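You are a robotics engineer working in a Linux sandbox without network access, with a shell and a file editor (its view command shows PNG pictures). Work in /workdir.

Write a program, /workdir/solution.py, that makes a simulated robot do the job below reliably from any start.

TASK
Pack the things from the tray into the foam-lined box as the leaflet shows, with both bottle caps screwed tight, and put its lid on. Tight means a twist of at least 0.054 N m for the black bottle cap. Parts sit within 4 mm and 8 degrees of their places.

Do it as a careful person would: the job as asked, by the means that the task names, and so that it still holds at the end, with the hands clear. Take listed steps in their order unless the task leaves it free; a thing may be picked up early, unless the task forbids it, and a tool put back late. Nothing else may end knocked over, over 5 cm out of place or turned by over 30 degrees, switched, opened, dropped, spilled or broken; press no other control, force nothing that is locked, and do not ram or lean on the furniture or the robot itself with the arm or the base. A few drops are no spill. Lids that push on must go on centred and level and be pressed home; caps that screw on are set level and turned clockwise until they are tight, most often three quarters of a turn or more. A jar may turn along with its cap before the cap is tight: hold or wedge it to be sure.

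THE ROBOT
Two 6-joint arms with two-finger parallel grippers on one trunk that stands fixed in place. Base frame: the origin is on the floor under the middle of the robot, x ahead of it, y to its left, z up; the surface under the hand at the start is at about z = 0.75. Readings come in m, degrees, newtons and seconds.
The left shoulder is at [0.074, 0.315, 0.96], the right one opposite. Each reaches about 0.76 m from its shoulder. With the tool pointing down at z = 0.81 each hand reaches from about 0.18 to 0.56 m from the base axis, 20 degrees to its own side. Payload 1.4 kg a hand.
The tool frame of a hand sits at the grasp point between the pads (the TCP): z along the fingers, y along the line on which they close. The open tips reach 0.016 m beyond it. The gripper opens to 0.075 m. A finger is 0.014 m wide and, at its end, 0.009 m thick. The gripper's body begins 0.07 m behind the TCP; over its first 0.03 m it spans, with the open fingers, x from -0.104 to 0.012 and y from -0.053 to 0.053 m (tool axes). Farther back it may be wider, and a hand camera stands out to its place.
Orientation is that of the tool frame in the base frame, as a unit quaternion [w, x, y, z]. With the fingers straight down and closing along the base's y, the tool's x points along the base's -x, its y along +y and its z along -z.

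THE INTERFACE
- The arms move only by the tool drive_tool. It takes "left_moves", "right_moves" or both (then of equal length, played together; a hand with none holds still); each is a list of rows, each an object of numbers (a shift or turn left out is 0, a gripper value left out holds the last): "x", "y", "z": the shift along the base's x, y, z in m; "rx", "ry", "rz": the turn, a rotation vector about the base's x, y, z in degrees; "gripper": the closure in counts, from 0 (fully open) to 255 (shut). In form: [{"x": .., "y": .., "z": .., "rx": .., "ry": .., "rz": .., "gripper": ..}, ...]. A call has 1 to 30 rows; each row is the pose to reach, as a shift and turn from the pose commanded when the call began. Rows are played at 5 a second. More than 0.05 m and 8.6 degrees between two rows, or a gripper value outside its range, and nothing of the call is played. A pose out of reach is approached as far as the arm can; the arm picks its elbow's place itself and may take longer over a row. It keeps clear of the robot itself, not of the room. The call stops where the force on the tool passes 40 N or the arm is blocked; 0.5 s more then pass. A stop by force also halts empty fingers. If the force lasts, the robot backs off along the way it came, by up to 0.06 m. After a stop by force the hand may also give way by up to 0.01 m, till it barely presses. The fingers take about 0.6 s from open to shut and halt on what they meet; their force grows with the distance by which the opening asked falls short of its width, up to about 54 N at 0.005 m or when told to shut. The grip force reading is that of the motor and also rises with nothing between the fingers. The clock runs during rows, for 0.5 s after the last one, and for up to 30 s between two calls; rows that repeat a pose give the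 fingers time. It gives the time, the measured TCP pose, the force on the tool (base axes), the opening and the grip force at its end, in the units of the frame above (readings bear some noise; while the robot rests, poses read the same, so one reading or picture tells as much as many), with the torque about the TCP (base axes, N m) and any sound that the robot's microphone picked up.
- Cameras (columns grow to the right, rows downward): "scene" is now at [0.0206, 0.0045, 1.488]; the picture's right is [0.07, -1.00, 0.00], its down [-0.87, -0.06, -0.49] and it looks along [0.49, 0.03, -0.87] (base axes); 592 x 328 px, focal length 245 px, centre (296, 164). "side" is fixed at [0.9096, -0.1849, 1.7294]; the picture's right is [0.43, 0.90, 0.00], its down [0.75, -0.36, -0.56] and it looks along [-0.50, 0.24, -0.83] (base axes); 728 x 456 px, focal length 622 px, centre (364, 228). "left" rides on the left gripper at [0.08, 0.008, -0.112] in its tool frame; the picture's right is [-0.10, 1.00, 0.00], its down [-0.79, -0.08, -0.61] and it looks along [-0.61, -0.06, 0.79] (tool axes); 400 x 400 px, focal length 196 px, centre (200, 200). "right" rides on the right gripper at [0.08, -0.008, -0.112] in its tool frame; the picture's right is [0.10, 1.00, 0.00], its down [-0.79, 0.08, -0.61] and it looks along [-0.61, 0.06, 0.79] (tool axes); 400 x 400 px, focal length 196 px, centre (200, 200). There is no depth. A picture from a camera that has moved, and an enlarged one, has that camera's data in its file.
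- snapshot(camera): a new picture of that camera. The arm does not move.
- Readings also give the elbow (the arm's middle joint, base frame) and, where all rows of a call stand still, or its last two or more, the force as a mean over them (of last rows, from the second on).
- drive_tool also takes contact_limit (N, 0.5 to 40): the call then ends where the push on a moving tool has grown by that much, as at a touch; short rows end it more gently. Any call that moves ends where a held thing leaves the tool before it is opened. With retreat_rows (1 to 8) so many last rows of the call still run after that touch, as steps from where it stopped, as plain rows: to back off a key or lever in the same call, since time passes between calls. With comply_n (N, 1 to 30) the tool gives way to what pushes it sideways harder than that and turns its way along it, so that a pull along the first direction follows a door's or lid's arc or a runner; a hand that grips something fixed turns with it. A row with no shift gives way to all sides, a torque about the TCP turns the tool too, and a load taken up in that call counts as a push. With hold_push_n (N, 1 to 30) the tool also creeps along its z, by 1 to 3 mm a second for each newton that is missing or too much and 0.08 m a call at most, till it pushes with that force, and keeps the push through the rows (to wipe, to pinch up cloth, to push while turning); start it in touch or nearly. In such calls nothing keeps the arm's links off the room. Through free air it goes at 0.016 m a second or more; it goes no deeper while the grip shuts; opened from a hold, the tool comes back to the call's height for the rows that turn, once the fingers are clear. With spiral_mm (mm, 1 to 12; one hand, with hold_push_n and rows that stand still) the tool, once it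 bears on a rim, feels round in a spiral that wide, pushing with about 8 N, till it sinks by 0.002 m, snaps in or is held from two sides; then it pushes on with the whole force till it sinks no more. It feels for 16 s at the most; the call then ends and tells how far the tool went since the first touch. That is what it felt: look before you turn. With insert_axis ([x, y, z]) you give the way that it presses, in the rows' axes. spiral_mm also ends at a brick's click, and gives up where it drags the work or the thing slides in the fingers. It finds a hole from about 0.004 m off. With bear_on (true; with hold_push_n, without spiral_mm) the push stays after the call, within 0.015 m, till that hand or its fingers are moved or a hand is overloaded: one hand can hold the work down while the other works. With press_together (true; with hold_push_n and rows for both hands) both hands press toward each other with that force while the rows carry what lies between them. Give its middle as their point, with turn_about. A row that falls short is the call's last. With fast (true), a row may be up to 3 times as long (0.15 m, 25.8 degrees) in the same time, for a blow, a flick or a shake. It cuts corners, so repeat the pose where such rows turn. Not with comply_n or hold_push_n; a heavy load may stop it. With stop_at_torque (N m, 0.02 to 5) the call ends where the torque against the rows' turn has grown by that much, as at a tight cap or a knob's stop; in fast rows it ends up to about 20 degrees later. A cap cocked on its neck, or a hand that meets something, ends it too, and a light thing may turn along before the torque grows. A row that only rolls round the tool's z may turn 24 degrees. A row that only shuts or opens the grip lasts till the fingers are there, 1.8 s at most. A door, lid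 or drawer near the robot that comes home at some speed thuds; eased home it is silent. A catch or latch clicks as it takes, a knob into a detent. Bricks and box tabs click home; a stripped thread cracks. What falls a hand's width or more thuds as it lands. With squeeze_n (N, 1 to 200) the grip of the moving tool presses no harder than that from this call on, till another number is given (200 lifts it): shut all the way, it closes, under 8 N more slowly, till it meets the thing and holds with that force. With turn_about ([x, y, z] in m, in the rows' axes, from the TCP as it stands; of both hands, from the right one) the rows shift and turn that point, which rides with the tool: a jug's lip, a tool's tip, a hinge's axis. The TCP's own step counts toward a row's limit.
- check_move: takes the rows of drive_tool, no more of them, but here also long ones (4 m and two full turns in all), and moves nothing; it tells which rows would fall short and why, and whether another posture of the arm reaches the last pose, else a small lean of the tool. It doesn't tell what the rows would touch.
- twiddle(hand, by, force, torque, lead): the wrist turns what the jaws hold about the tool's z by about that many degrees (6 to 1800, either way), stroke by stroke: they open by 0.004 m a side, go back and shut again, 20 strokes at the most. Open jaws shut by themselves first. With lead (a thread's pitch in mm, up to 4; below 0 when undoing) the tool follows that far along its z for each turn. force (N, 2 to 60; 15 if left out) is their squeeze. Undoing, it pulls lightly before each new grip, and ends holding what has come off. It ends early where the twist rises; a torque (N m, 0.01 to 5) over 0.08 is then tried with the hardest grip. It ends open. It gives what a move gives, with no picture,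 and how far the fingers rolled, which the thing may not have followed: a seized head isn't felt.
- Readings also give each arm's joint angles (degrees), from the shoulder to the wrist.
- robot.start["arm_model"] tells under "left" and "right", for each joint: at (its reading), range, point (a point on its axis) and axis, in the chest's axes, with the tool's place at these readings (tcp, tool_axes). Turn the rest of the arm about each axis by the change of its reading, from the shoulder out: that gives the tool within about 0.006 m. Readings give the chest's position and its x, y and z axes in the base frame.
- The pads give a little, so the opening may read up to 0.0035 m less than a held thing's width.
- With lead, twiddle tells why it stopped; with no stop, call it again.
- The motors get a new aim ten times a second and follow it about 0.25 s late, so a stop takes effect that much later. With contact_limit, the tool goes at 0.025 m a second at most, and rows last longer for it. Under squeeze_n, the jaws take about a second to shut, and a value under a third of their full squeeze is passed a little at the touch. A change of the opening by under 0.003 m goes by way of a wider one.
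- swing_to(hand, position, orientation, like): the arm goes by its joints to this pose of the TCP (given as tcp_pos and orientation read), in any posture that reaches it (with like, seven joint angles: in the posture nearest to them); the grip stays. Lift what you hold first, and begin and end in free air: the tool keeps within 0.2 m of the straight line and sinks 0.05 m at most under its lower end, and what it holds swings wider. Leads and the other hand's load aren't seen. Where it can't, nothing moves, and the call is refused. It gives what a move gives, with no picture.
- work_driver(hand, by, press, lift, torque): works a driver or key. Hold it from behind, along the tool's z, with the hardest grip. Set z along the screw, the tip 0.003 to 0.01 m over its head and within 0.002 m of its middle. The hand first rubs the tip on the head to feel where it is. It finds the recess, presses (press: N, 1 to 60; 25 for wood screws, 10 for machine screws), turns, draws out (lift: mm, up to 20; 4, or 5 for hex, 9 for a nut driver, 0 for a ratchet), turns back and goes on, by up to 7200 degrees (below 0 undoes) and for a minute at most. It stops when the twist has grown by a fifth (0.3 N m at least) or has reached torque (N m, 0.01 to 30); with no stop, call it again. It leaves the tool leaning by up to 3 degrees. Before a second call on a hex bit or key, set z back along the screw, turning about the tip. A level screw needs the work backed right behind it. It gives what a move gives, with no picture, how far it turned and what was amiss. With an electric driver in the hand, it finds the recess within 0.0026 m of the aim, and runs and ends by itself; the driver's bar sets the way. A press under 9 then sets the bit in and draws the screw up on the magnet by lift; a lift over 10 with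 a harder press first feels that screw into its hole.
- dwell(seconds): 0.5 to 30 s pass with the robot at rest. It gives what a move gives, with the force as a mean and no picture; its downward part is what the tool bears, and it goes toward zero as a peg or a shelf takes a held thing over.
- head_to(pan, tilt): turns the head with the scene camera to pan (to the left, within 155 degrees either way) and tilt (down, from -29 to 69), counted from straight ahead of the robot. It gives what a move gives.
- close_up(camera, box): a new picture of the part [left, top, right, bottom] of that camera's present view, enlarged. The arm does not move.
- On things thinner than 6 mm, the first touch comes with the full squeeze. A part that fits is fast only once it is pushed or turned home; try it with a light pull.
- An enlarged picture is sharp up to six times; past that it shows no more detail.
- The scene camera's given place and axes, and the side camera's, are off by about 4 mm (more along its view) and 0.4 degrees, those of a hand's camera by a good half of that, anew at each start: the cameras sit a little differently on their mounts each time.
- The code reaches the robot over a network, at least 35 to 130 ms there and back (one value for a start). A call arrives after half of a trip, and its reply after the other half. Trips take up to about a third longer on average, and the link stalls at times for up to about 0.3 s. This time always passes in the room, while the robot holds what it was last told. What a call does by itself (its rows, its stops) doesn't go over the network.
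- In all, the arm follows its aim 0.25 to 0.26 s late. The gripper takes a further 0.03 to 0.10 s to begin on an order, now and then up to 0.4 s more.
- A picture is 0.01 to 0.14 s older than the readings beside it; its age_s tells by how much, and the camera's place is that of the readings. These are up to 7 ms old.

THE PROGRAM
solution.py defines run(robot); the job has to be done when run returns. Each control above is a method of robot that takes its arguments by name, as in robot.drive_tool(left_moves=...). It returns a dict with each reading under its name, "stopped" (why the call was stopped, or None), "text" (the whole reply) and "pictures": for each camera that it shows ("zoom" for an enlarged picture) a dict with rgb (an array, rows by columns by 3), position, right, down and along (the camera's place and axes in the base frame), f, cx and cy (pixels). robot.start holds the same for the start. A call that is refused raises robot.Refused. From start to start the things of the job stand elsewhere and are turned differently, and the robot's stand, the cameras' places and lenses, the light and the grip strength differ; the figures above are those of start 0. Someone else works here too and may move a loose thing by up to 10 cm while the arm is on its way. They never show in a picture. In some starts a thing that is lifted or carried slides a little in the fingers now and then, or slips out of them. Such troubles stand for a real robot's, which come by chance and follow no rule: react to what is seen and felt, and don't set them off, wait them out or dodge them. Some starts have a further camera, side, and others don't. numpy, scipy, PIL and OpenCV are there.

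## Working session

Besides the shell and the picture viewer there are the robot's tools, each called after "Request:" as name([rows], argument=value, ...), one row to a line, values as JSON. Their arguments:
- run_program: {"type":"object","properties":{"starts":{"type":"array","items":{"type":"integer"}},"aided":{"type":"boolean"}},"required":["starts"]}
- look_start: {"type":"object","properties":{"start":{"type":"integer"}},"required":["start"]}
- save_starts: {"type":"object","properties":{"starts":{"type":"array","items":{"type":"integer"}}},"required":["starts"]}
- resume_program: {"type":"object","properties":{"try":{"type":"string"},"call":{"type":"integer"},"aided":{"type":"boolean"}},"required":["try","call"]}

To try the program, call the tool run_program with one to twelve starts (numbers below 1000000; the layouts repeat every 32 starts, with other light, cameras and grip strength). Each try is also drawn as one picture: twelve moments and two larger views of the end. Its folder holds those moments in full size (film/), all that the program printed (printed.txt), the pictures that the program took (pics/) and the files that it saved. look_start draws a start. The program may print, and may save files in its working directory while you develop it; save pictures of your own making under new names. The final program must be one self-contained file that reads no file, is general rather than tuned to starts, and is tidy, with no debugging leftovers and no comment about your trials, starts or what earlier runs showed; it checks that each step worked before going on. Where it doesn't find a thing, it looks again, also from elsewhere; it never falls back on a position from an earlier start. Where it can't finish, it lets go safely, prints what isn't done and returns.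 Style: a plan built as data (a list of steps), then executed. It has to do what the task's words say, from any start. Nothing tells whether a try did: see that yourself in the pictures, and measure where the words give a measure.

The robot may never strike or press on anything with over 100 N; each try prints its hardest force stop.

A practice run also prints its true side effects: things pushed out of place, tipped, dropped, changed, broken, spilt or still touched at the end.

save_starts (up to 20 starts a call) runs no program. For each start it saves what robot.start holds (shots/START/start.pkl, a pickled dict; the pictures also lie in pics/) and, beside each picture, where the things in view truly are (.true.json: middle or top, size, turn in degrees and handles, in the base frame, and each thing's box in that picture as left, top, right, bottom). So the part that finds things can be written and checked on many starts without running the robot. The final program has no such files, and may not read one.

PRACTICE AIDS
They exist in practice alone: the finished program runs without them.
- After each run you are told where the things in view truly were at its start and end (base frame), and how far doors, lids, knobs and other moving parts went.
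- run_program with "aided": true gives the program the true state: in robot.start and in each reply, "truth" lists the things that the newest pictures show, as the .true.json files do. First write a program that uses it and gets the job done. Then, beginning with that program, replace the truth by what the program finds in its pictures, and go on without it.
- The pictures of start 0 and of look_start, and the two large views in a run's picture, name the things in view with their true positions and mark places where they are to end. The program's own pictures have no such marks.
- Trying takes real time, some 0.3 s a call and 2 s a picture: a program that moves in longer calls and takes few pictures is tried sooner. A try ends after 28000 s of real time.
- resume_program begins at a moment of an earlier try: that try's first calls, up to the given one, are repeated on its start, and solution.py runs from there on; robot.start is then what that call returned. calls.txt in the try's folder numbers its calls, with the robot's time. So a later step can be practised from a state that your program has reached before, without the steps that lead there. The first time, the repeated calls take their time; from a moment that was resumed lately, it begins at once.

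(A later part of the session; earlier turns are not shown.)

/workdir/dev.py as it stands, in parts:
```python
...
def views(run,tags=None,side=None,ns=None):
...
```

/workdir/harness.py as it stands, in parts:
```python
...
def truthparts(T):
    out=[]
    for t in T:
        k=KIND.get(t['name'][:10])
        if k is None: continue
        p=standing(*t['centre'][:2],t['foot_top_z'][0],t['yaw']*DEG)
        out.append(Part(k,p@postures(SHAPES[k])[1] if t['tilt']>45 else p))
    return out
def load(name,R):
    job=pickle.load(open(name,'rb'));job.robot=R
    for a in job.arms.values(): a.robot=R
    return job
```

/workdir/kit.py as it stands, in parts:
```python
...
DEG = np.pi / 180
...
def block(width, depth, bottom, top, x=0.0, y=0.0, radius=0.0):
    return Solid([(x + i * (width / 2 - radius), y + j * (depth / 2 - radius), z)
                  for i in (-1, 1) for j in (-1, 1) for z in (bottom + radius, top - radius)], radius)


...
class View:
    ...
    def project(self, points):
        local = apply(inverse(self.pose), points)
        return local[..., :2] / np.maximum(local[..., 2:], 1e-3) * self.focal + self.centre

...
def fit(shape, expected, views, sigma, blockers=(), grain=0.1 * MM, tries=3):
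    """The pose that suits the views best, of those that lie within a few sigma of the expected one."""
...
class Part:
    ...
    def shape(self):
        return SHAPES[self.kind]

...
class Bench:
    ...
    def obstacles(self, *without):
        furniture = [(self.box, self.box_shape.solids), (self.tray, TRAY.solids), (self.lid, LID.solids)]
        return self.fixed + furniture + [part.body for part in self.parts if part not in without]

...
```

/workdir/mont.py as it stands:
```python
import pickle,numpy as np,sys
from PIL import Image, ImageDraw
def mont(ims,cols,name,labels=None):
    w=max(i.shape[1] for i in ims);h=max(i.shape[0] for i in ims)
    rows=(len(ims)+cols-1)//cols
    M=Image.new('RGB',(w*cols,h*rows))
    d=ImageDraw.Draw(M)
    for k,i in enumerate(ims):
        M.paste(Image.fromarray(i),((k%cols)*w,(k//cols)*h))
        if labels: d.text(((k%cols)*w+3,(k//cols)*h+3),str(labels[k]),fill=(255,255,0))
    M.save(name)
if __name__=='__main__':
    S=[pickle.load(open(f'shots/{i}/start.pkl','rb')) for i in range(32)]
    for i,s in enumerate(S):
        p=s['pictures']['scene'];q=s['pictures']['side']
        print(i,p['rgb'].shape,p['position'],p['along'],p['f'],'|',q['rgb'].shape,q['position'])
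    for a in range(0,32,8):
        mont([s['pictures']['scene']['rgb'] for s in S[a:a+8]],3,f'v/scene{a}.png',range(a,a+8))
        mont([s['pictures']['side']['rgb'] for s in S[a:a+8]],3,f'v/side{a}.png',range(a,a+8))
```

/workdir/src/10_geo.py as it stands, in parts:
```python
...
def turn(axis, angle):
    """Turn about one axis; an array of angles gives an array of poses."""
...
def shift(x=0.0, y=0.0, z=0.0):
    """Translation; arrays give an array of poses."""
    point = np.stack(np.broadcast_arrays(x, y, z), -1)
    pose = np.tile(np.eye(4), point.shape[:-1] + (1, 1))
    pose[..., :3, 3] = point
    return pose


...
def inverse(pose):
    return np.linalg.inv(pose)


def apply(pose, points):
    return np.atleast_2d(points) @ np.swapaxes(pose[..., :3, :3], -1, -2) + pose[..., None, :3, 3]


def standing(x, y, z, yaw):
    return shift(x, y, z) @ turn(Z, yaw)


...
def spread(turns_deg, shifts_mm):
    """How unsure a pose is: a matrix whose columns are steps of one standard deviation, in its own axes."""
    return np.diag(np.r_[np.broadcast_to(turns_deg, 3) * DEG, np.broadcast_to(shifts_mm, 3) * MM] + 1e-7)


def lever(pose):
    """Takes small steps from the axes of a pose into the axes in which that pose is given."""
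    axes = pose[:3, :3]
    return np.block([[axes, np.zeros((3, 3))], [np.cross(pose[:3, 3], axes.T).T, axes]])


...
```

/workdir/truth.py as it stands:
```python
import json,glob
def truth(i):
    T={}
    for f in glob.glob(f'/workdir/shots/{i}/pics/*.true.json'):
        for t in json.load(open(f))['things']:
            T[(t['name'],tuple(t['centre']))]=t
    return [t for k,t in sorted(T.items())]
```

Request:
run_program(starts=[38,32,35,39,41,43,48,52,61,62], aided=true)

```text
start 38: the program ran to its end; ended at 91 s after 47 calls; force stops 0; side effects: none; picture: runs/016_start38/film.png
truly, at the start (base frame, m): foam-lined travel box middle [0.359, -0.034, 0.795], turned -104.0 degrees; brown bath oil bottle middle [0.332, 0.335, 0.785], turned -121.0 degrees; teal mouthwash bottle middle [0.517, 0.222, 0.785], turned -138.0 degrees; blue travel battery middle [0.511, 0.511, 0.761], turned -178.0 degrees; blue travel battery middle [0.573, 0.245, 0.787], turned -90.0 degrees; pink soap carton middle [0.557, 0.387, 0.782], turned 170.0 degrees; black travel adaptor middle [0.509, 0.41, 0.785], turned -90.0 degrees; white mat heater middle [0.509, 0.315, 0.79], turned -90.0 degrees; orange cube charger middle [0.448, 0.246, 0.782], turned 3.0 degrees; white cable reel middle [0.698, 0.255, 0.78], turned -129.0 degrees; red cable reel middle [0.327, 0.437, 0.784], turned 153.0 degrees; white shower gel tube middle [0.425, 0.351, 0.792], turned 10.0 degrees; green hand cream tube middle [0.575, 0.343, 0.792], turned 25.0 degrees; yellow plaster carton middle [0.4, 0.297, 0.779], turned 80.0 degrees; purple cotton bud carton middle [0.376, 0.408, 0.79], turned -142.0 degrees; beige thread carton middle [0.446, 0.207, 0.777],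 turned 88.0 degrees
truly, at the end (base frame, m): foam-lined travel box middle [0.359, -0.034, 0.795], turned -104.0 degrees; brown bath oil bottle middle [0.332, 0.335, 0.785], turned -121.0 degrees; teal mouthwash bottle middle [0.517, 0.222, 0.785], turned -138.0 degrees; blue travel battery middle [0.511, 0.511, 0.761], turned -178.0 degrees; blue travel battery middle [0.573, 0.245, 0.787], turned -90.0 degrees; pink soap carton middle [0.557, 0.387, 0.782], turned 170.0 degrees; black travel adaptor middle [0.509, 0.41, 0.785], turned -90.0 degrees; white mat heater middle [0.509, 0.315, 0.79], turned -90.0 degrees; orange cube charger middle [0.448, 0.246, 0.782], turned 3.0 degrees; white cable reel middle [0.698, 0.255, 0.78], turned -129.0 degrees; red cable reel middle [0.327, 0.437, 0.784], turned 153.0 degrees; white shower gel tube middle [0.425, 0.351, 0.792], turned 10.0 degrees; green hand cream tube middle [0.575, 0.343, 0.792], turned 25.0 degrees; yellow plaster carton middle [0.4, 0.297, 0.779], turned 80.0 degrees; purple cotton bud carton middle [0.376, 0.408, 0.79], turned -142.0 degrees; beige thread carton middle [0.446, 0.207, 0.777], turned 88.0 degrees

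start 32: the program ran to its end; ended at 82 s after 48 calls; force stops 0; side effects: none; picture: runs/016_start32/film.png
truly, at the start (base frame, m): foam-lined travel box middle [0.38, 0.036, 0.795], turned -90.0 degrees; brown bath oil bottle middle [0.295, 0.238, 0.785], turned 89.0 degrees; teal mouthwash bottle middle [0.342, 0.413, 0.785], turned 140.0 degrees; blue travel battery middle [0.573, 0.435, 0.787], turned -90.0 degrees; blue travel battery middle [0.573, 0.295, 0.787], turned -90.0 degrees; pink soap carton middle [0.524, 0.235, 0.782], turned -162.0 degrees; black travel adaptor middle [0.499, 0.549, 0.781], turned 159.0 degrees; white mat heater middle [0.652, 0.357, 0.786], turned -157.0 degrees; orange cube charger middle [0.445, 0.33, 0.782], turned -90.0 degrees; white cable reel middle [0.505, 0.36, 0.784], turned -24.0 degrees; red cable reel middle [0.401, 0.465, 0.784], turned -5.0 degrees; white shower gel tube middle [0.354, 0.253, 0.792], turned -157.0 degrees; green hand cream tube middle [0.531, 0.311, 0.792], turned -68.0 degrees; yellow plaster carton middle [0.33, 0.315, 0.779], turned -179.0 degrees; purple cotton bud carton middle [0.489, 0.447, 0.79], turned -107.0 degrees; beige thread carton middle [0.392, 0.378, 0.777], turned -1.0 degrees
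truly, at the end (base frame, m): foam-lined travel box middle [0.38, 0.036, 0.795], turned -90.0 degrees; brown bath oil bottle middle [0.295, 0.238, 0.785], turned 89.0 degrees; teal mouthwash bottle middle [0.342, 0.413, 0.785], turned 140.0 degrees; blue travel battery middle [0.573, 0.435, 0.787], turned -90.0 degrees; blue travel battery middle [0.573, 0.295, 0.787], turned -90.0 degrees; pink soap carton middle [0.524, 0.235, 0.782], turned -162.0 degrees; black travel adaptor middle [0.499, 0.549, 0.781], turned 159.0 degrees; white mat heater middle [0.652, 0.357, 0.786], turned -157.0 degrees; orange cube charger middle [0.445, 0.33, 0.782], turned -90.0 degrees; white cable reel middle [0.505, 0.36, 0.784], turned -24.0 degrees; red cable reel middle [0.401, 0.465, 0.784], turned -5.0 degrees; white shower gel tube middle [0.354, 0.253, 0.792], turned -157.0 degrees; green hand cream tube middle [0.531, 0.311, 0.792], turned -68.0 degrees; yellow plaster carton middle [0.33, 0.315, 0.779], turned -179.0 degrees; purple cotton bud carton middle [0.489, 0.447, 0.79], turned -107.0 degrees; beige thread carton middle [0.392, 0.378, 0.777], turned -1.0 degrees

start 35: the program ran to its end; ended at 82 s after 46 calls; force stops 0; side effects: none; picture: runs/016_start35/film.png
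truly, at the start (base frame, m): foam-lined travel box middle [0.433, -0.152, 0.795], turned -90.0 degrees; brown bath oil bottle middle [0.413, 0.141, 0.785], turned 171.0 degrees; teal mouthwash bottle middle [0.626, 0.155, 0.785], turned -15.0 degrees; blue travel battery middle [0.623, 0.235, 0.787], turned -90.0 degrees; blue travel battery middle [0.695, 0.138, 0.783], turned -79.0 degrees; pink soap carton middle [0.466, 0.131, 0.782], turned -30.0 degrees; black travel adaptor middle [0.558, 0.394, 0.781], turned 164.0 degrees; white mat heater middle [0.572, 0.141, 0.79], turned -82.0 degrees; orange cube charger middle [0.62, 0.107, 0.782], turned 68.0 degrees; white cable reel middle [0.53, 0.054, 0.784], turned 149.0 degrees; red cable reel middle [0.564, 0.217, 0.784], turned 48.0 degrees; white shower gel tube middle [0.47, 0.083, 0.792], turned -64.0 degrees; green hand cream tube middle [0.638, 0.032, 0.792], turned 149.0 degrees; yellow plaster carton middle [0.348, 0.141, 0.779], turned 60.0 degrees; purple cotton bud carton middle [0.447, 0.178, 0.79], turned 87.0 degrees; beige thread carton middle [0.41, 0.213, 0.777], turned -162.0 degrees
truly, at the end (base frame, m): foam-lined travel box middle [0.433, -0.152, 0.795], turned -90.0 degrees; brown bath oil bottle middle [0.413, 0.141, 0.785], turned 171.0 degrees; teal mouthwash bottle middle [0.626, 0.155, 0.785], turned -15.0 degrees; blue travel battery middle [0.623, 0.235, 0.787], turned -90.0 degrees; blue travel battery middle [0.695, 0.138, 0.783], turned -79.0 degrees; pink soap carton middle [0.466, 0.131, 0.782], turned -30.0 degrees; black travel adaptor middle [0.558, 0.394, 0.781], turned 164.0 degrees; white mat heater middle [0.572, 0.141, 0.79], turned -82.0 degrees; orange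 cube charger middle [0.62, 0.107, 0.782], turned 68.0 degrees; white cable reel middle [0.53, 0.054, 0.784], turned 149.0 degrees; red cable reel middle [0.564, 0.217, 0.784], turned 48.0 degrees; white shower gel tube middle [0.47, 0.083, 0.792], turned -64.0 degrees; green hand cream tube middle [0.638, 0.032, 0.792], turned 149.0 degrees; yellow plaster carton middle [0.348, 0.141, 0.779], turned 60.0 degrees; purple cotton bud carton middle [0.447, 0.178, 0.79], turned 87.0 degrees; beige thread carton middle [0.41, 0.213, 0.777], turned -162.0 degrees

start 39: the program ran to its end; ended at 91 s after 50 calls; force stops 0; side effects: none; picture: runs/016_start39/film.png
truly, at the start (base frame, m): foam-lined travel box middle [0.413, -0.06, 0.795], turned -84.0 degrees; brown bath oil bottle middle [0.348, 0.232, 0.785], turned -157.0 degrees; teal mouthwash bottle middle [0.443, 0.21, 0.785], turned -14.0 degrees; blue travel battery middle [0.618, 0.433, 0.783], turned -5.0 degrees; blue travel battery middle [0.623, 0.195, 0.787], turned -90.0 degrees; pink soap carton middle [0.513, 0.279, 0.782], turned 138.0 degrees; black travel adaptor middle [0.587, 0.334, 0.785], turned -8.0 degrees; white mat heater middle [0.71, 0.29, 0.786], turned -68.0 degrees; orange cube charger middle [0.492, 0.214, 0.782], turned 22.0 degrees; white cable reel middle [0.535, 0.166, 0.784], turned 80.0 degrees; red cable reel middle [0.466, 0.341, 0.784], turned 43.0 degrees; white shower gel tube middle [0.538, 0.231, 0.792], turned 106.0 degrees; green hand cream tube middle [0.373, 0.373, 0.792], turned 141.0 degrees; yellow plaster carton middle [0.617, 0.284, 0.779], turned 3.0 degrees; purple cotton bud carton middle [0.575, 0.144, 0.79], turned -18.0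 degrees; beige thread carton middle [0.431, 0.298, 0.777], turned -90.0 degrees
truly, at the end (base frame, m): foam-lined travel box middle [0.413, -0.06, 0.795], turned -84.0 degrees; brown bath oil bottle middle [0.348, 0.232, 0.785], turned -157.0 degrees; teal mouthwash bottle middle [0.443, 0.21, 0.785], turned -14.0 degrees; blue travel battery middle [0.618, 0.433, 0.783], turned -5.0 degrees; blue travel battery middle [0.623, 0.195, 0.787], turned -90.0 degrees; pink soap carton middle [0.513, 0.279, 0.782], turned 138.0 degrees; black travel adaptor middle [0.587, 0.334, 0.785], turned -8.0 degrees; white mat heater middle [0.71, 0.29, 0.786], turned -68.0 degrees; orange cube charger middle [0.492, 0.214, 0.782], turned 22.0 degrees; white cable reel middle [0.535, 0.166, 0.784], turned 80.0 degrees; red cable reel middle [0.466, 0.341, 0.784], turned 43.0 degrees; white shower gel tube middle [0.538, 0.231, 0.792], turned 106.0 degrees; green hand cream tube middle [0.373, 0.373, 0.792], turned 141.0 degrees; yellow plaster carton middle [0.617, 0.284, 0.779], turned 3.0 degrees; purple cotton bud carton middle [0.575, 0.144, 0.79], turned -18.0 degrees; beige thread carton middle [0.431, 0.298, 0.777], turned -90.0 degrees

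start 41: the program ran to its end; ended at 83 s after 46 calls; force stops 0; side effects: none; picture: runs/016_start41/film.png
truly, at the start (base frame, m): foam-lined travel box middle [0.365, -0.093, 0.795], turned -89.0 degrees; brown bath oil bottle middle [0.424, 0.323, 0.785], turned -6.0 degrees; teal mouthwash bottle middle [0.34, 0.228, 0.785], turned 85.0 degrees; blue travel battery middle [0.573, 0.285, 0.787], turned -90.0 degrees; blue travel battery middle [0.573, 0.145, 0.787], turned -90.0 degrees; pink soap carton middle [0.445, 0.245, 0.782], turned -90.0 degrees; black travel adaptor middle [0.507, 0.291, 0.785], turned -60.0 degrees; white mat heater middle [0.658, 0.112, 0.786], turned -163.0 degrees; orange cube charger middle [0.297, 0.092, 0.782], turned 116.0 degrees; white cable reel middle [0.509, 0.12, 0.784], turned -90.0 degrees; red cable reel middle [0.528, 0.208, 0.784], turned 113.0 degrees; white shower gel tube middle [0.381, 0.115, 0.792], turned -90.0 degrees; green hand cream tube middle [0.476, 0.183, 0.792], turned 133.0 degrees; yellow plaster carton middle [0.332, 0.153, 0.779], turned 51.0 degrees; purple cotton bud carton middle [0.469, 0.127, 0.79], turned 32.0 degrees; beige thread carton middle [0.298, 0.345, 0.777], turned 152.0 degrees
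truly, at the end (base frame, m): foam-lined travel box middle [0.365, -0.093, 0.795], turned -89.0 degrees; brown bath oil bottle middle [0.424, 0.323, 0.785], turned -6.0 degrees; teal mouthwash bottle middle [0.34, 0.228, 0.785], turned 85.0 degrees; blue travel battery middle [0.573, 0.285, 0.787], turned -90.0 degrees; blue travel battery middle [0.573, 0.145, 0.787], turned -90.0 degrees; pink soap carton middle [0.445, 0.245, 0.782], turned -90.0 degrees; black travel adaptor middle [0.507, 0.291, 0.785], turned -60.0 degrees; white mat heater middle [0.658, 0.112, 0.786], turned -163.0 degrees; orange cube charger middle [0.297, 0.092, 0.782], turned 116.0 degrees; white cable reel middle [0.509, 0.12, 0.784], turned -90.0 degrees; red cable reel middle [0.528, 0.208, 0.784], turned 113.0 degrees; white shower gel tube middle [0.381, 0.115, 0.792], turned -90.0 degrees; green hand cream tube middle [0.476, 0.183, 0.792], turned 133.0 degrees; yellow plaster carton middle [0.332, 0.153, 0.779], turned 51.0 degrees; purple cotton bud carton middle [0.469, 0.127, 0.79], turned 32.0 degrees; beige thread carton middle [0.298, 0.345, 0.777], turned 152.0 degrees

start 43: the program ran to its end; ended at 84 s after 46 calls; force stops 0; side effects: none; picture: runs/016_start43/film.png
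truly, at the start (base frame, m): foam-lined travel box middle [0.439, -0.205, 0.795], turned 93.0 degrees; brown bath oil bottle middle [0.352, 0.149, 0.785], turned -3.0 degrees; teal mouthwash bottle middle [0.415, 0.159, 0.785], turned 173.0 degrees; blue travel battery middle [0.623, 0.235, 0.787], turned -90.0 degrees; blue travel battery middle [0.623, 0.095, 0.787], turned -90.0 degrees; pink soap carton middle [0.495, 0.195, 0.782], turned -90.0 degrees; black travel adaptor middle [0.551, 0.205, 0.785], turned 51.0 degrees; white mat heater middle [0.711, 0.131, 0.786], turned 94.0 degrees; orange cube charger middle [0.495, 0.13, 0.782], turned -90.0 degrees; white cable reel middle [0.559, 0.07, 0.784], turned -90.0 degrees; red cable reel middle [0.527, 0.275, 0.784], turned -85.0 degrees; white shower gel tube middle [0.512, 0.078, 0.792], turned 24.0 degrees; green hand cream tube middle [0.431, 0.265, 0.792], turned -90.0 degrees; yellow plaster carton middle [0.353, 0.089, 0.779], turned -116.0 degrees; purple cotton bud carton middle [0.547, 0.144, 0.79], turned -110.0 degrees; beige thread carton middle [0.431, 0.198, 0.777], turned -90.0 degrees
truly, at the end (base frame, m): foam-lined travel box middle [0.439, -0.205, 0.795], turned 93.0 degrees; brown bath oil bottle middle [0.352, 0.149, 0.785], turned -3.0 degrees; teal mouthwash bottle middle [0.415, 0.159, 0.785], turned 173.0 degrees; blue travel battery middle [0.623, 0.235, 0.787], turned -90.0 degrees; blue travel battery middle [0.623, 0.095, 0.787], turned -90.0 degrees; pink soap carton middle [0.495, 0.195, 0.782], turned -90.0 degrees; black travel adaptor middle [0.551, 0.205, 0.785], turned 51.0 degrees; white mat heater middle [0.711, 0.131, 0.786], turned 94.0 degrees; orange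 cube charger middle [0.495, 0.13, 0.782], turned -90.0 degrees; white cable reel middle [0.559, 0.07, 0.784], turned -90.0 degrees; red cable reel middle [0.527, 0.275, 0.784], turned -85.0 degrees; white shower gel tube middle [0.512, 0.078, 0.792], turned 24.0 degrees; green hand cream tube middle [0.431, 0.265, 0.792], turned -90.0 degrees; yellow plaster carton middle [0.353, 0.089, 0.779], turned -116.0 degrees; purple cotton bud carton middle [0.547, 0.144, 0.79], turned -110.0 degrees; beige thread carton middle [0.431, 0.198, 0.777], turned -90.0 degrees

start 48: the program ran to its end; ended at 85 s after 46 calls; force stops 0; side effects: none; picture: runs/016_start48/film.png
truly, at the start (base frame, m): foam-lined travel box middle [0.416, 0.057, 0.795], turned -90.0 degrees; brown bath oil bottle middle [0.45, 0.31, 0.785], turned -16.0 degrees; teal mouthwash bottle middle [0.571, 0.439, 0.785], turned 6.0 degrees; blue travel battery middle [0.623, 0.435, 0.787], turned -90.0 degrees; blue travel battery middle [0.623, 0.295, 0.787], turned -90.0 degrees; pink soap carton middle [0.493, 0.49, 0.782], turned 72.0 degrees; black travel adaptor middle [0.563, 0.563, 0.781], turned -26.0 degrees; white mat heater middle [0.563, 0.331, 0.79], turned 64.0 degrees; orange cube charger middle [0.423, 0.261, 0.782], turned -118.0 degrees; white cable reel middle [0.75, 0.284, 0.78], turned 34.0 degrees; red cable reel middle [0.544, 0.384, 0.784], turned -8.0 degrees; white shower gel tube middle [0.548, 0.238, 0.792], turned 50.0 degrees; green hand cream tube middle [0.447, 0.414, 0.792], turned -132.0 degrees; yellow plaster carton middle [0.367, 0.332, 0.779], turned -90.0 degrees; purple cotton bud carton middle [0.511, 0.432, 0.79], turned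 -113.0 degrees; beige thread carton middle [0.354, 0.234, 0.777], turned -32.0 degrees
truly, at the end (base frame, m): foam-lined travel box middle [0.416, 0.057, 0.795], turned -90.0 degrees; brown bath oil bottle middle [0.45, 0.31, 0.785], turned -16.0 degrees; teal mouthwash bottle middle [0.571, 0.439, 0.785], turned 6.0 degrees; blue travel battery middle [0.623, 0.435, 0.787], turned -90.0 degrees; blue travel battery middle [0.623, 0.295, 0.787], turned -90.0 degrees; pink soap carton middle [0.493, 0.49, 0.782], turned 72.0 degrees; black travel adaptor middle [0.563, 0.563, 0.781], turned -26.0 degrees; white mat heater middle [0.563, 0.331, 0.79], turned 64.0 degrees; orange cube charger middle [0.423, 0.261, 0.782], turned -118.0 degrees; white cable reel middle [0.75, 0.284, 0.78], turned 34.0 degrees; red cable reel middle [0.544, 0.384, 0.784], turned -8.0 degrees; white shower gel tube middle [0.548, 0.238, 0.792], turned 50.0 degrees; green hand cream tube middle [0.447, 0.414, 0.792], turned -132.0 degrees; yellow plaster carton middle [0.367, 0.332, 0.779], turned -90.0 degrees; purple cotton bud carton middle [0.511, 0.432, 0.79], turned -113.0 degrees; beige thread carton middle [0.354, 0.234, 0.777], turned -32.0 degrees

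start 52: the program ran to its end; ended at 89 s after 48 calls; force stops 0; side effects: none; picture: runs/016_start52/film.png
truly, at the start (base frame, m): foam-lined travel box middle [0.46, -0.008, 0.795], turned -91.0 degrees; brown bath oil bottle middle [0.418, 0.256, 0.785], turned 81.0 degrees; teal mouthwash bottle middle [0.486, 0.437, 0.785], turned 78.0 degrees; blue travel battery middle [0.673, 0.385, 0.787], turned -90.0 degrees; blue travel battery middle [0.673, 0.245, 0.787], turned -90.0 degrees; pink soap carton middle [0.495, 0.363, 0.782], turned 179.0 degrees; black travel adaptor middle [0.6, 0.545, 0.781], turned 105.0 degrees; white mat heater middle [0.766, 0.303, 0.786], turned -64.0 degrees; orange cube charger middle [0.394, 0.441, 0.782], turned 8.0 degrees; white cable reel middle [0.753, 0.175, 0.78], turned -75.0 degrees; red cable reel middle [0.548, 0.364, 0.784], turned -162.0 degrees; white shower gel tube middle [0.494, 0.23, 0.792], turned -2.0 degrees; green hand cream tube middle [0.391, 0.3, 0.792], turned 34.0 degrees; yellow plaster carton middle [0.468, 0.325, 0.779], turned 19.0 degrees; purple cotton bud carton middle [0.542, 0.196, 0.79], turned -26.0 degrees; beige thread carton middle [0.454, 0.2, 0.777], turned 92.0 degrees
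truly, at the end (base frame, m): foam-lined travel box middle [0.46, -0.008, 0.795], turned -91.0 degrees; brown bath oil bottle middle [0.418, 0.256, 0.785], turned 81.0 degrees; teal mouthwash bottle middle [0.486, 0.437, 0.785], turned 78.0 degrees; blue travel battery middle [0.673, 0.385, 0.787], turned -90.0 degrees; blue travel battery middle [0.673, 0.245, 0.787], turned -90.0 degrees; pink soap carton middle [0.495, 0.363, 0.782], turned 179.0 degrees; black travel adaptor middle [0.6, 0.545, 0.781], turned 105.0 degrees; white mat heater middle [0.766, 0.303, 0.786], turned -64.0 degrees; orange cube charger middle [0.394, 0.441, 0.782], turned 8.0 degrees; white cable reel middle [0.753, 0.175, 0.78], turned -75.0 degrees; red cable reel middle [0.548, 0.364, 0.784], turned -162.0 degrees; white shower gel tube middle [0.494, 0.23, 0.792], turned -2.0 degrees; green hand cream tube middle [0.391, 0.3, 0.792], turned 34.0 degrees; yellow plaster carton middle [0.468, 0.325, 0.779], turned 19.0 degrees; purple cotton bud carton middle [0.542, 0.196, 0.79], turned -26.0 degrees; travel box lid middle [0.473, -0.32, 0.773], turned -92.0 degrees

start 61: the program ran to its end; ended at 85 s after 48 calls; force stops 0; side effects: none; picture: runs/016_start61/film.png
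truly, at the start (base frame, m): foam-lined travel box middle [0.441, -0.084, 0.795], turned 95.0 degrees; brown bath oil bottle middle [0.442, 0.191, 0.785], turned -65.0 degrees; teal mouthwash bottle middle [0.495, 0.183, 0.785], turned 149.0 degrees; blue travel battery middle [0.623, 0.335, 0.787], turned -90.0 degrees; blue travel battery middle [0.692, 0.148, 0.783], turned 96.0 degrees; pink soap carton middle [0.514, 0.365, 0.782], turned -142.0 degrees; black travel adaptor middle [0.621, 0.488, 0.781], turned -159.0 degrees; white mat heater middle [0.559, 0.265, 0.79], turned -90.0 degrees; orange cube charger middle [0.641, 0.136, 0.782], turned -15.0 degrees; white cable reel middle [0.705, 0.242, 0.78], turned -112.0 degrees; red cable reel middle [0.608, 0.242, 0.784], turned -166.0 degrees; white shower gel tube middle [0.543, 0.133, 0.792], turned -11.0 degrees; green hand cream tube middle [0.575, 0.365, 0.792], turned -59.0 degrees; yellow plaster carton middle [0.448, 0.354, 0.779], turned 133.0 degrees; purple cotton bud carton middle [0.473, 0.138, 0.79], turned 73.0 degrees; beige thread carton middle [0.5, 0.24, 0.777], turned 103.0 degrees
truly, at the end (base frame, m): foam-lined travel box middle [0.441, -0.084, 0.795], turned 95.0 degrees; brown bath oil bottle middle [0.442, 0.191, 0.785], turned -65.0 degrees; teal mouthwash bottle middle [0.495, 0.183, 0.785], turned 149.0 degrees; blue travel battery middle [0.623, 0.335, 0.787], turned -90.0 degrees; blue travel battery middle [0.692, 0.148, 0.783], turned 96.0 degrees; pink soap carton middle [0.514, 0.365, 0.782], turned -142.0 degrees; black travel adaptor middle [0.621, 0.488, 0.781], turned -159.0 degrees; white mat heater middle [0.559, 0.265, 0.79], turned -90.0 degrees; orange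 cube charger middle [0.641, 0.136, 0.782], turned -15.0 degrees; white cable reel middle [0.705, 0.242, 0.78], turned -112.0 degrees; red cable reel middle [0.608, 0.242, 0.784], turned -166.0 degrees; white shower gel tube middle [0.543, 0.133, 0.792], turned -11.0 degrees; green hand cream tube middle [0.575, 0.365, 0.792], turned -59.0 degrees; yellow plaster carton middle [0.448, 0.354, 0.779], turned 133.0 degrees; purple cotton bud carton middle [0.473, 0.138, 0.79], turned 73.0 degrees; beige thread carton middle [0.5, 0.24, 0.777], turned 103.0 degrees

start 62: the program ran to its end; ended at 87 s after 46 calls; force stops 0; side effects: none; picture: runs/016_start62/film.png
truly, at the start (base frame, m): foam-lined travel box middle [0.458, -0.047, 0.795], turned -92.0 degrees; brown bath oil bottle middle [0.525, 0.238, 0.785], turned -177.0 degrees; teal mouthwash bottle middle [0.614, 0.205, 0.785], turned 126.0 degrees; blue travel battery middle [0.673, 0.335, 0.787], turned -90.0 degrees; blue travel battery middle [0.759, 0.284, 0.783], turned 123.0 degrees; pink soap carton middle [0.535, 0.35, 0.782], turned -133.0 degrees; black travel adaptor middle [0.609, 0.36, 0.785], turned -90.0 degrees; white mat heater middle [0.609, 0.265, 0.79], turned -90.0 degrees; orange cube charger middle [0.475, 0.393, 0.782], turned -99.0 degrees; white cable reel middle [0.77, 0.17, 0.78], turned -1.0 degrees; red cable reel middle [0.399, 0.4, 0.784], turned 5.0 degrees; white shower gel tube middle [0.462, 0.186, 0.792], turned -64.0 degrees; green hand cream tube middle [0.396, 0.289, 0.792], turned -59.0 degrees; yellow plaster carton middle [0.4, 0.219, 0.779], turned -84.0 degrees; purple cotton bud carton middle [0.523, 0.148, 0.79], turned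 117.0 degrees; beige thread carton middle [0.449, 0.321, 0.777], turned 82.0 degrees
truly, at the end (base frame, m): foam-lined travel box middle [0.458, -0.047, 0.795], turned -92.0 degrees; brown bath oil bottle middle [0.525, 0.238, 0.785], turned -177.0 degrees; teal mouthwash bottle middle [0.614, 0.205, 0.785], turned 126.0 degrees; blue travel battery middle [0.673, 0.335, 0.787], turned -90.0 degrees; blue travel battery middle [0.759, 0.284, 0.783], turned 123.0 degrees; pink soap carton middle [0.535, 0.35, 0.782], turned -133.0 degrees; black travel adaptor middle [0.609, 0.36, 0.785], turned -90.0 degrees; white mat heater middle [0.609, 0.265, 0.79], turned -90.0 degrees; orange cube charger middle [0.475, 0.393, 0.782], turned -99.0 degrees; white cable reel middle [0.77, 0.17, 0.78], turned -1.0 degrees; red cable reel middle [0.399, 0.4, 0.784], turned 5.0 degrees; white shower gel tube middle [0.462, 0.186, 0.792], turned -64.0 degrees; green hand cream tube middle [0.396, 0.289, 0.792], turned -59.0 degrees; yellow plaster carton middle [0.4, 0.219, 0.779], turned -84.0 degrees; purple cotton bud carton middle [0.523, 0.148, 0.79], turned 117.0 degrees; beige thread carton middle [0.449, 0.321, 0.777], turned 82.0 degrees
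```

```bash
cd /workdir; cat > t20.py <<'E'
from dev import *
import harness
RUNS=[d for d in sorted(os.listdir('runs')) if d[:3] in('015','016')]
def dataset(run):
    job=harness.load(f'runs/{run}/job0.pkl',None);T=pickle.load(open(f'runs/{run}/truth.pkl','rb'))
    parts=harness.truthparts(T);tb=standing(*T[0]['centre'][:2],.75,T[0]['yaw']*DEG);M=job.box@inverse(tb)
    if M[0,0]<0: M=job.box@turn(Z,np.pi)@inverse(tb)
    for p in parts: p.pose=M@p.pose
    job.parts=parts
    return job,views(run,tags=['survey'])
if __name__=='__main__':
    out={};S={}
    for run in RUNS:
        job,vs=dataset(run)
        for it in range(2):
          for p in job.parts:
            lev=lever(inverse(p.pose)@shift(*p.pose[:3,3]))
            f=fit(p.shape,p.pose,vs,lev@spread((.1,.1,2),(3,3,1) if it==0 else 1),job.obstacles(p),tries=2);p.pose=f.pose
            if it: S.setdefault(p.kind,[]).append(f.support)
        out[run]=[(p.kind,p.pose) for p in job.parts]
    pickle.dump(out,open('fitted.pkl','wb'))
    for k in S: print(k,np.sort(S[k]).round(2))
E
time python t20.py
```

```text
brown bottle [0.62 0.66 0.68 0.69 0.7  0.71 0.71 0.72 0.73 0.75 0.75 0.76 0.76 0.77]
teal bottle [0.6  0.63 0.63 0.65 0.66 0.67 0.72 0.74 0.75 0.75 0.76 0.79 0.79 0.81]
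battery [0.58 0.63 0.73 0.74 0.75 0.78 0.78 0.78 0.79 0.79 0.79 0.81 0.82 0.82 0.82 0.83 0.83 0.83 0.84 0.86 0.86 0.86 0.87 0.88 0.88 0.88 0.89 0.9 ]
soap [0.65 0.73 0.73 0.74 0.76 0.78 0.79 0.79 0.83 0.85 0.86 0.86 0.86 0.91]
adaptor [0.58 0.66 0.66 0.67 0.68 0.68 0.71 0.71 0.73 0.74 0.74 0.76 0.77 0.82]
heater [0.47 0.67 0.7  0.71 0.72 0.72 0.75 0.75 0.79 0.8  0.8  0.81 0.82 0.83]
charger [0.64 0.69 0.71 0.72 0.74 0.79 0.79 0.81 0.81 0.81 0.83 0.83 0.84 0.84]
white reel [0.66 0.71 0.72 0.73 0.76 0.78 0.78 0.78 0.8  0.8  0.83 0.84 0.85 0.85]
red reel [0.56 0.72 0.72 0.74 0.74 0.75 0.76 0.78 0.79 0.8  0.8  0.8  0.8  0.85]
white tube [0.66 0.69 0.73 0.74 0.75 0.76 0.78 0.78 0.81 0.82 0.83 0.83 0.85 0.86]
green tube [0.57 0.65 0.7  0.7  0.72 0.74 0.74 0.76 0.78 0.79 0.8  0.81 0.82 0.84]
plasters [0.52 0.74 0.74 0.77 0.8  0.83 0.83 0.84 0.86 0.87 0.88 0.89 0.9  0.91]
cotton buds [0.6  0.65 0.68 0.69 0.71 0.72 0.72 0.75 0.76 0.77 0.8  0.82 0.84 0.87]
thread [0.63 0.75 0.75 0.76 0.8  0.8  0.81 0.83 0.83 0.85 0.85 0.85 0.86 0.87]
real	1m2.768s
user	1m2.452s
sys	0m0.280s
```

```bash
cd /workdir; python - <<'E'
from t20 import *
ims=[];lab=[]
for run in RUNS:
    vs=views(run,tags=['survey']);ims.append(vs[0].rgb[:280]);lab.append(run)
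mont(ims,4,'v/a.png',lab)
E
```

```text
(no output)
```

View /workdir/v/a.png

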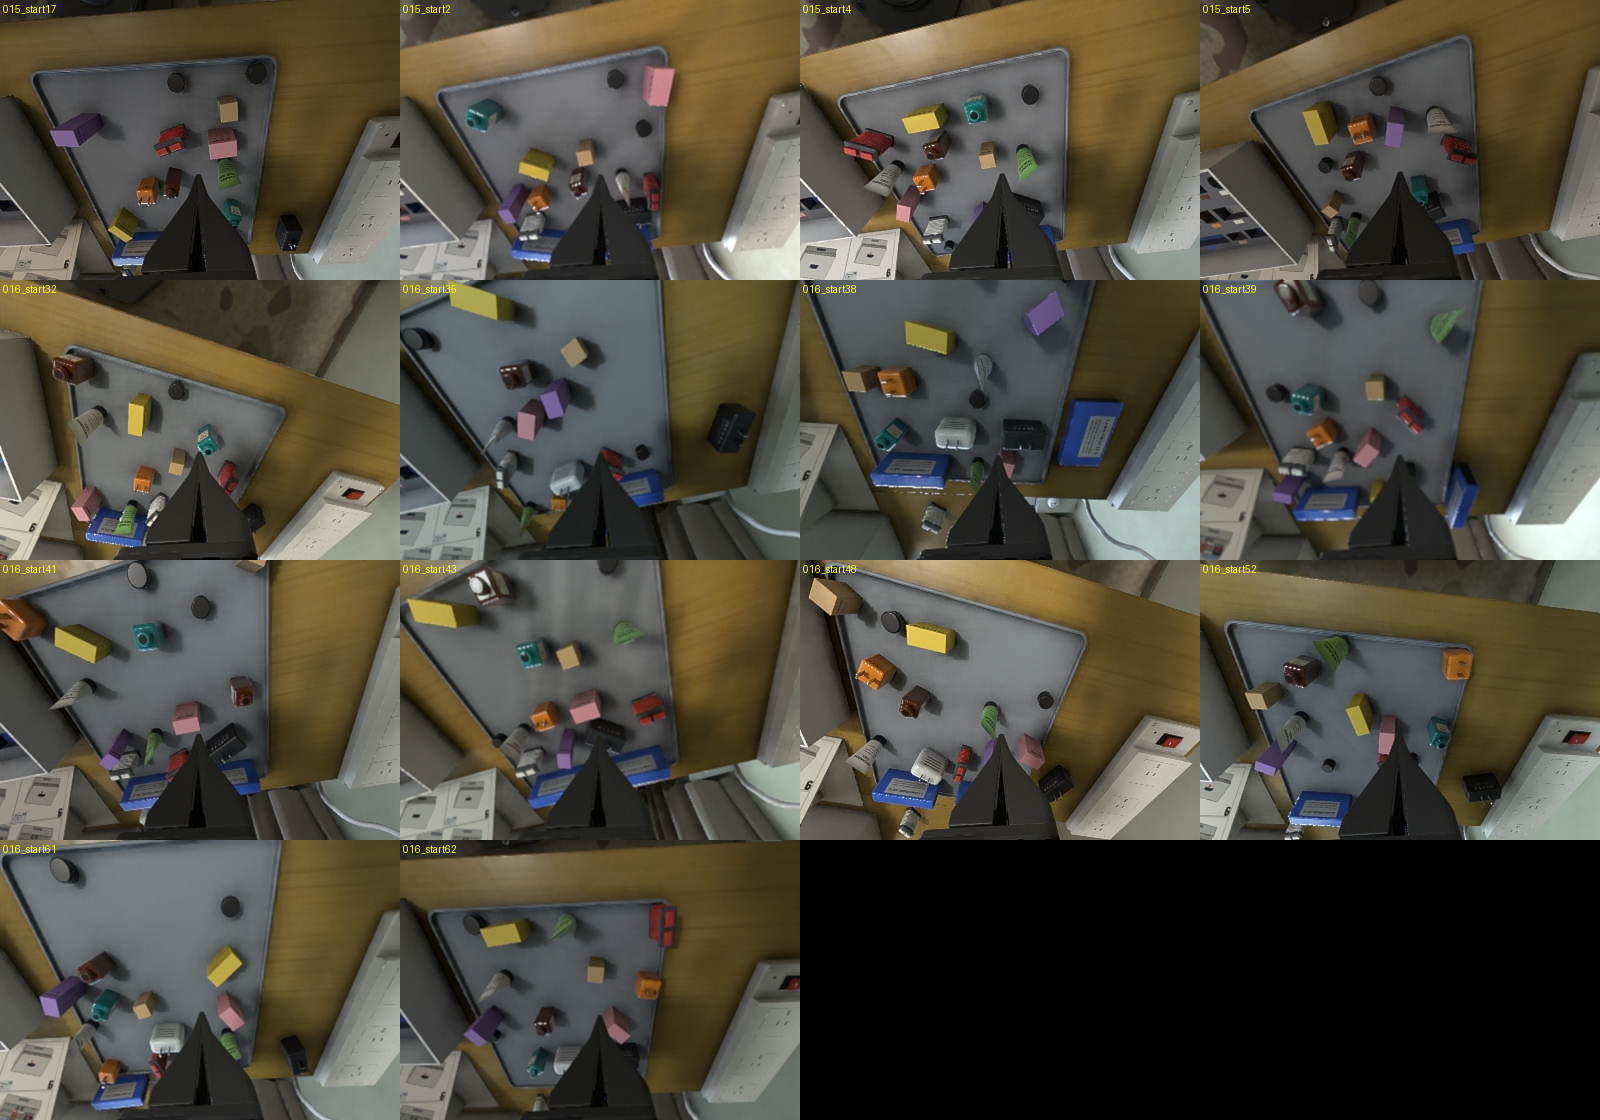

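```bash
cd /workdir; cat > t21.py <<'E'
from t20 import *
FIT=pickle.load(open('fitted.pkl','rb'))
def sil(v,pose,solids):
    m=np.zeros(v.rgb.shape[:2],np.uint8)
    for s in solids:
        P=apply(pose,s.corners)
        if apply(inverse(v.pose),P)[:,2].min()<.005: continue
        cv2.fillConvexPoly(m,cv2.convexHull(v.project(P).round().astype(np.int32)),1)
    return m>0
C={};G=[]
for run in RUNS:
    job,vs=dataset(run);parts=[Part(*x) for x in FIT[run]];greys=[];tmp=[]
    for v in vs:
        hand=cv2.dilate(sil(v,*v.blockers[0]).astype(np.uint8),np.ones((9,9)))>0;hand[260:]=True
        L=np.log(cv2.GaussianBlur(v.rgb.astype(np.float32),(0,0),.8)+8)
        M=[sil(v,*p.body) for p in parts];allm=cv2.dilate(np.any(M,0).astype(np.uint8),np.ones((5,5)))>0
        tr=sil(v,job.tray,[block(320,280,0,4)])&~hand
        if tr.sum()>1500: greys.append(np.median(L[tr],0))
        for i,p in enumerate(parts):
            m=(cv2.erode(M[i].astype(np.uint8),np.ones((3,3)))>0)&~hand&~np.any([x for j,x in enumerate(M) if j!=i],0)
            if m.sum()>30: tmp.append((p.kind,L[m][np.random.randint(m.sum(),size=100)]))
        m=tr&~allm
        if m.sum()>300: tmp.append(('tray',L[m][np.random.randint(m.sum(),size=300)]))
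        m=sil(v,job.tray,[block(300,70,-1,0,y=195)])&~allm&~hand
        if m.sum()>300: tmp.append(('wood',L[m][np.random.randint(m.sum(),size=300)]))
    g=np.median(greys,0);print(run,np.exp(g).round(),np.std(greys,0).round(2),len(greys))
    for k,l in tmp: C.setdefault(k,[]).append(l-g)
C={k:np.concatenate(x) for k,x in C.items()};pickle.dump(C,open('colours.pkl','wb'))
F=np.array([[1,1,1],[3,-3,0],[1.5,1.5,-3]])/3
for k,x in C.items():
    f=x@F.T;print('%-13s'%k,*[np.percentile(f[:,i],[5,25,50,75,95]).round(2) for i in range(3)])
E
python t21.py
```

```text
015_start17 [87. 88. 89.] [0.07 0.07 0.09] 8
015_start2 [109. 106. 109.] [0.11 0.11 0.09] 9
015_start4 [113. 114. 114.] [0.03 0.03 0.04] 9
015_start5 [90. 87. 88.] [0.06 0.06 0.07] 9
016_start32 [116. 114.  97.] [0.08 0.08 0.07] 7
016_start35 [ 89.  95. 106.] [0.09 0.1  0.1 ] 9
016_start38 [80. 84. 86.] [0.06 0.07 0.08] 7
016_start39 [85. 87. 89.] [0.1  0.11 0.11] 7
016_start41 [90. 92. 95.] [0.07 0.07 0.07] 10
016_start43 [103. 104. 102.] [0.08 0.06 0.07] 9
016_start48 [113. 114. 113.] [0.08 0.08 0.07] 8
016_start52 [81. 87. 90.] [0.08 0.08 0.07] 9
016_start61 [101. 105. 107.] [0.07 0.07 0.09] 9
016_start62 [83. 86. 89.] [0.09 0.09 0.07] 8
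brown bottle  [-1.29 -0.95 -0.74 -0.43  0.07] [0.03 0.13 0.26 0.38 0.58] [0.04 0.14 0.23 0.39 0.67]
battery       [-1.19 -0.48 -0.17  0.01  0.22] [-0.49 -0.39 -0.27 -0.05  0.03] [-0.91 -0.8  -0.64 -0.13  0.06]
soap          [-0.69 -0.38 -0.06  0.39  0.52] [0.22 0.31 0.34 0.36 0.39] [0.02 0.11 0.14 0.17 0.24]
adaptor       [-1.53 -1.19 -0.95 -0.75 -0.43] [-0.07 -0.03 -0.01  0.01  0.1 ] [-0.12 -0.05 -0.01  0.04  0.21]
charger       [-0.85 -0.55 -0.28 -0.05  0.24] [0.3  0.43 0.47 0.5  0.53] [0.39 0.75 0.94 1.11 1.26]
red reel      [-1.15 -0.78 -0.54 -0.35 -0.06] [0.02 0.34 0.68 0.84 0.99] [-0.01  0.17  0.39  0.52  0.66]
green tube    [-1.41 -0.52 -0.3  -0.11  0.07] [-0.29 -0.25 -0.21 -0.15 -0.02] [-0.03  0.18  0.29  0.36  0.48]
plasters      [-0.84 -0.57 -0.19  0.31  0.4 ] [0.06 0.11 0.13 0.14 0.18] [0.48 0.77 0.86 0.95 1.05]
cotton buds   [-0.78 -0.46 -0.17  0.25  0.39] [0.12 0.18 0.21 0.23 0.28] [-0.41 -0.27 -0.24 -0.22 -0.11]
thread        [-0.77 -0.47 -0.14  0.29  0.4 ] [0.1  0.15 0.17 0.19 0.23] [0.18 0.32 0.39 0.43 0.49]
tray          [-0.64 -0.11  0.04  0.13  0.23] [-0.04 -0.02 -0.01 -0.    0.03] [-0.12 -0.02 -0.01  0.01  0.05]
wood          [-0.68 -0.41 -0.25 -0.13  0.07] [0.15 0.19 0.21 0.23 0.24] [0.41 0.67 0.74 0.78 0.84]
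teal bottle   [-1.07 -0.72 -0.47 -0.26  0.06] [-1.16 -0.82 -0.62 -0.37  0.01] [-0.58 -0.41 -0.3  -0.16  0.11]
heater        [-0.29  0.02  0.22  0.48  0.65] [-0.05 -0.02 -0.    0.01  0.03] [-0.12 -0.01  0.03  0.05  0.09]
white reel    [-0.72 -0.34 -0.02  0.28  0.66] [-0.03 -0.01  0.02  0.04  0.06] [-0.08  0.01  0.05  0.09  0.13]
white tube    [-1.34 -0.24 -0.03  0.18  0.46] [-0.03 -0.    0.02  0.04  0.08] [-0.08  0.01  0.06  0.1   0.14]
```

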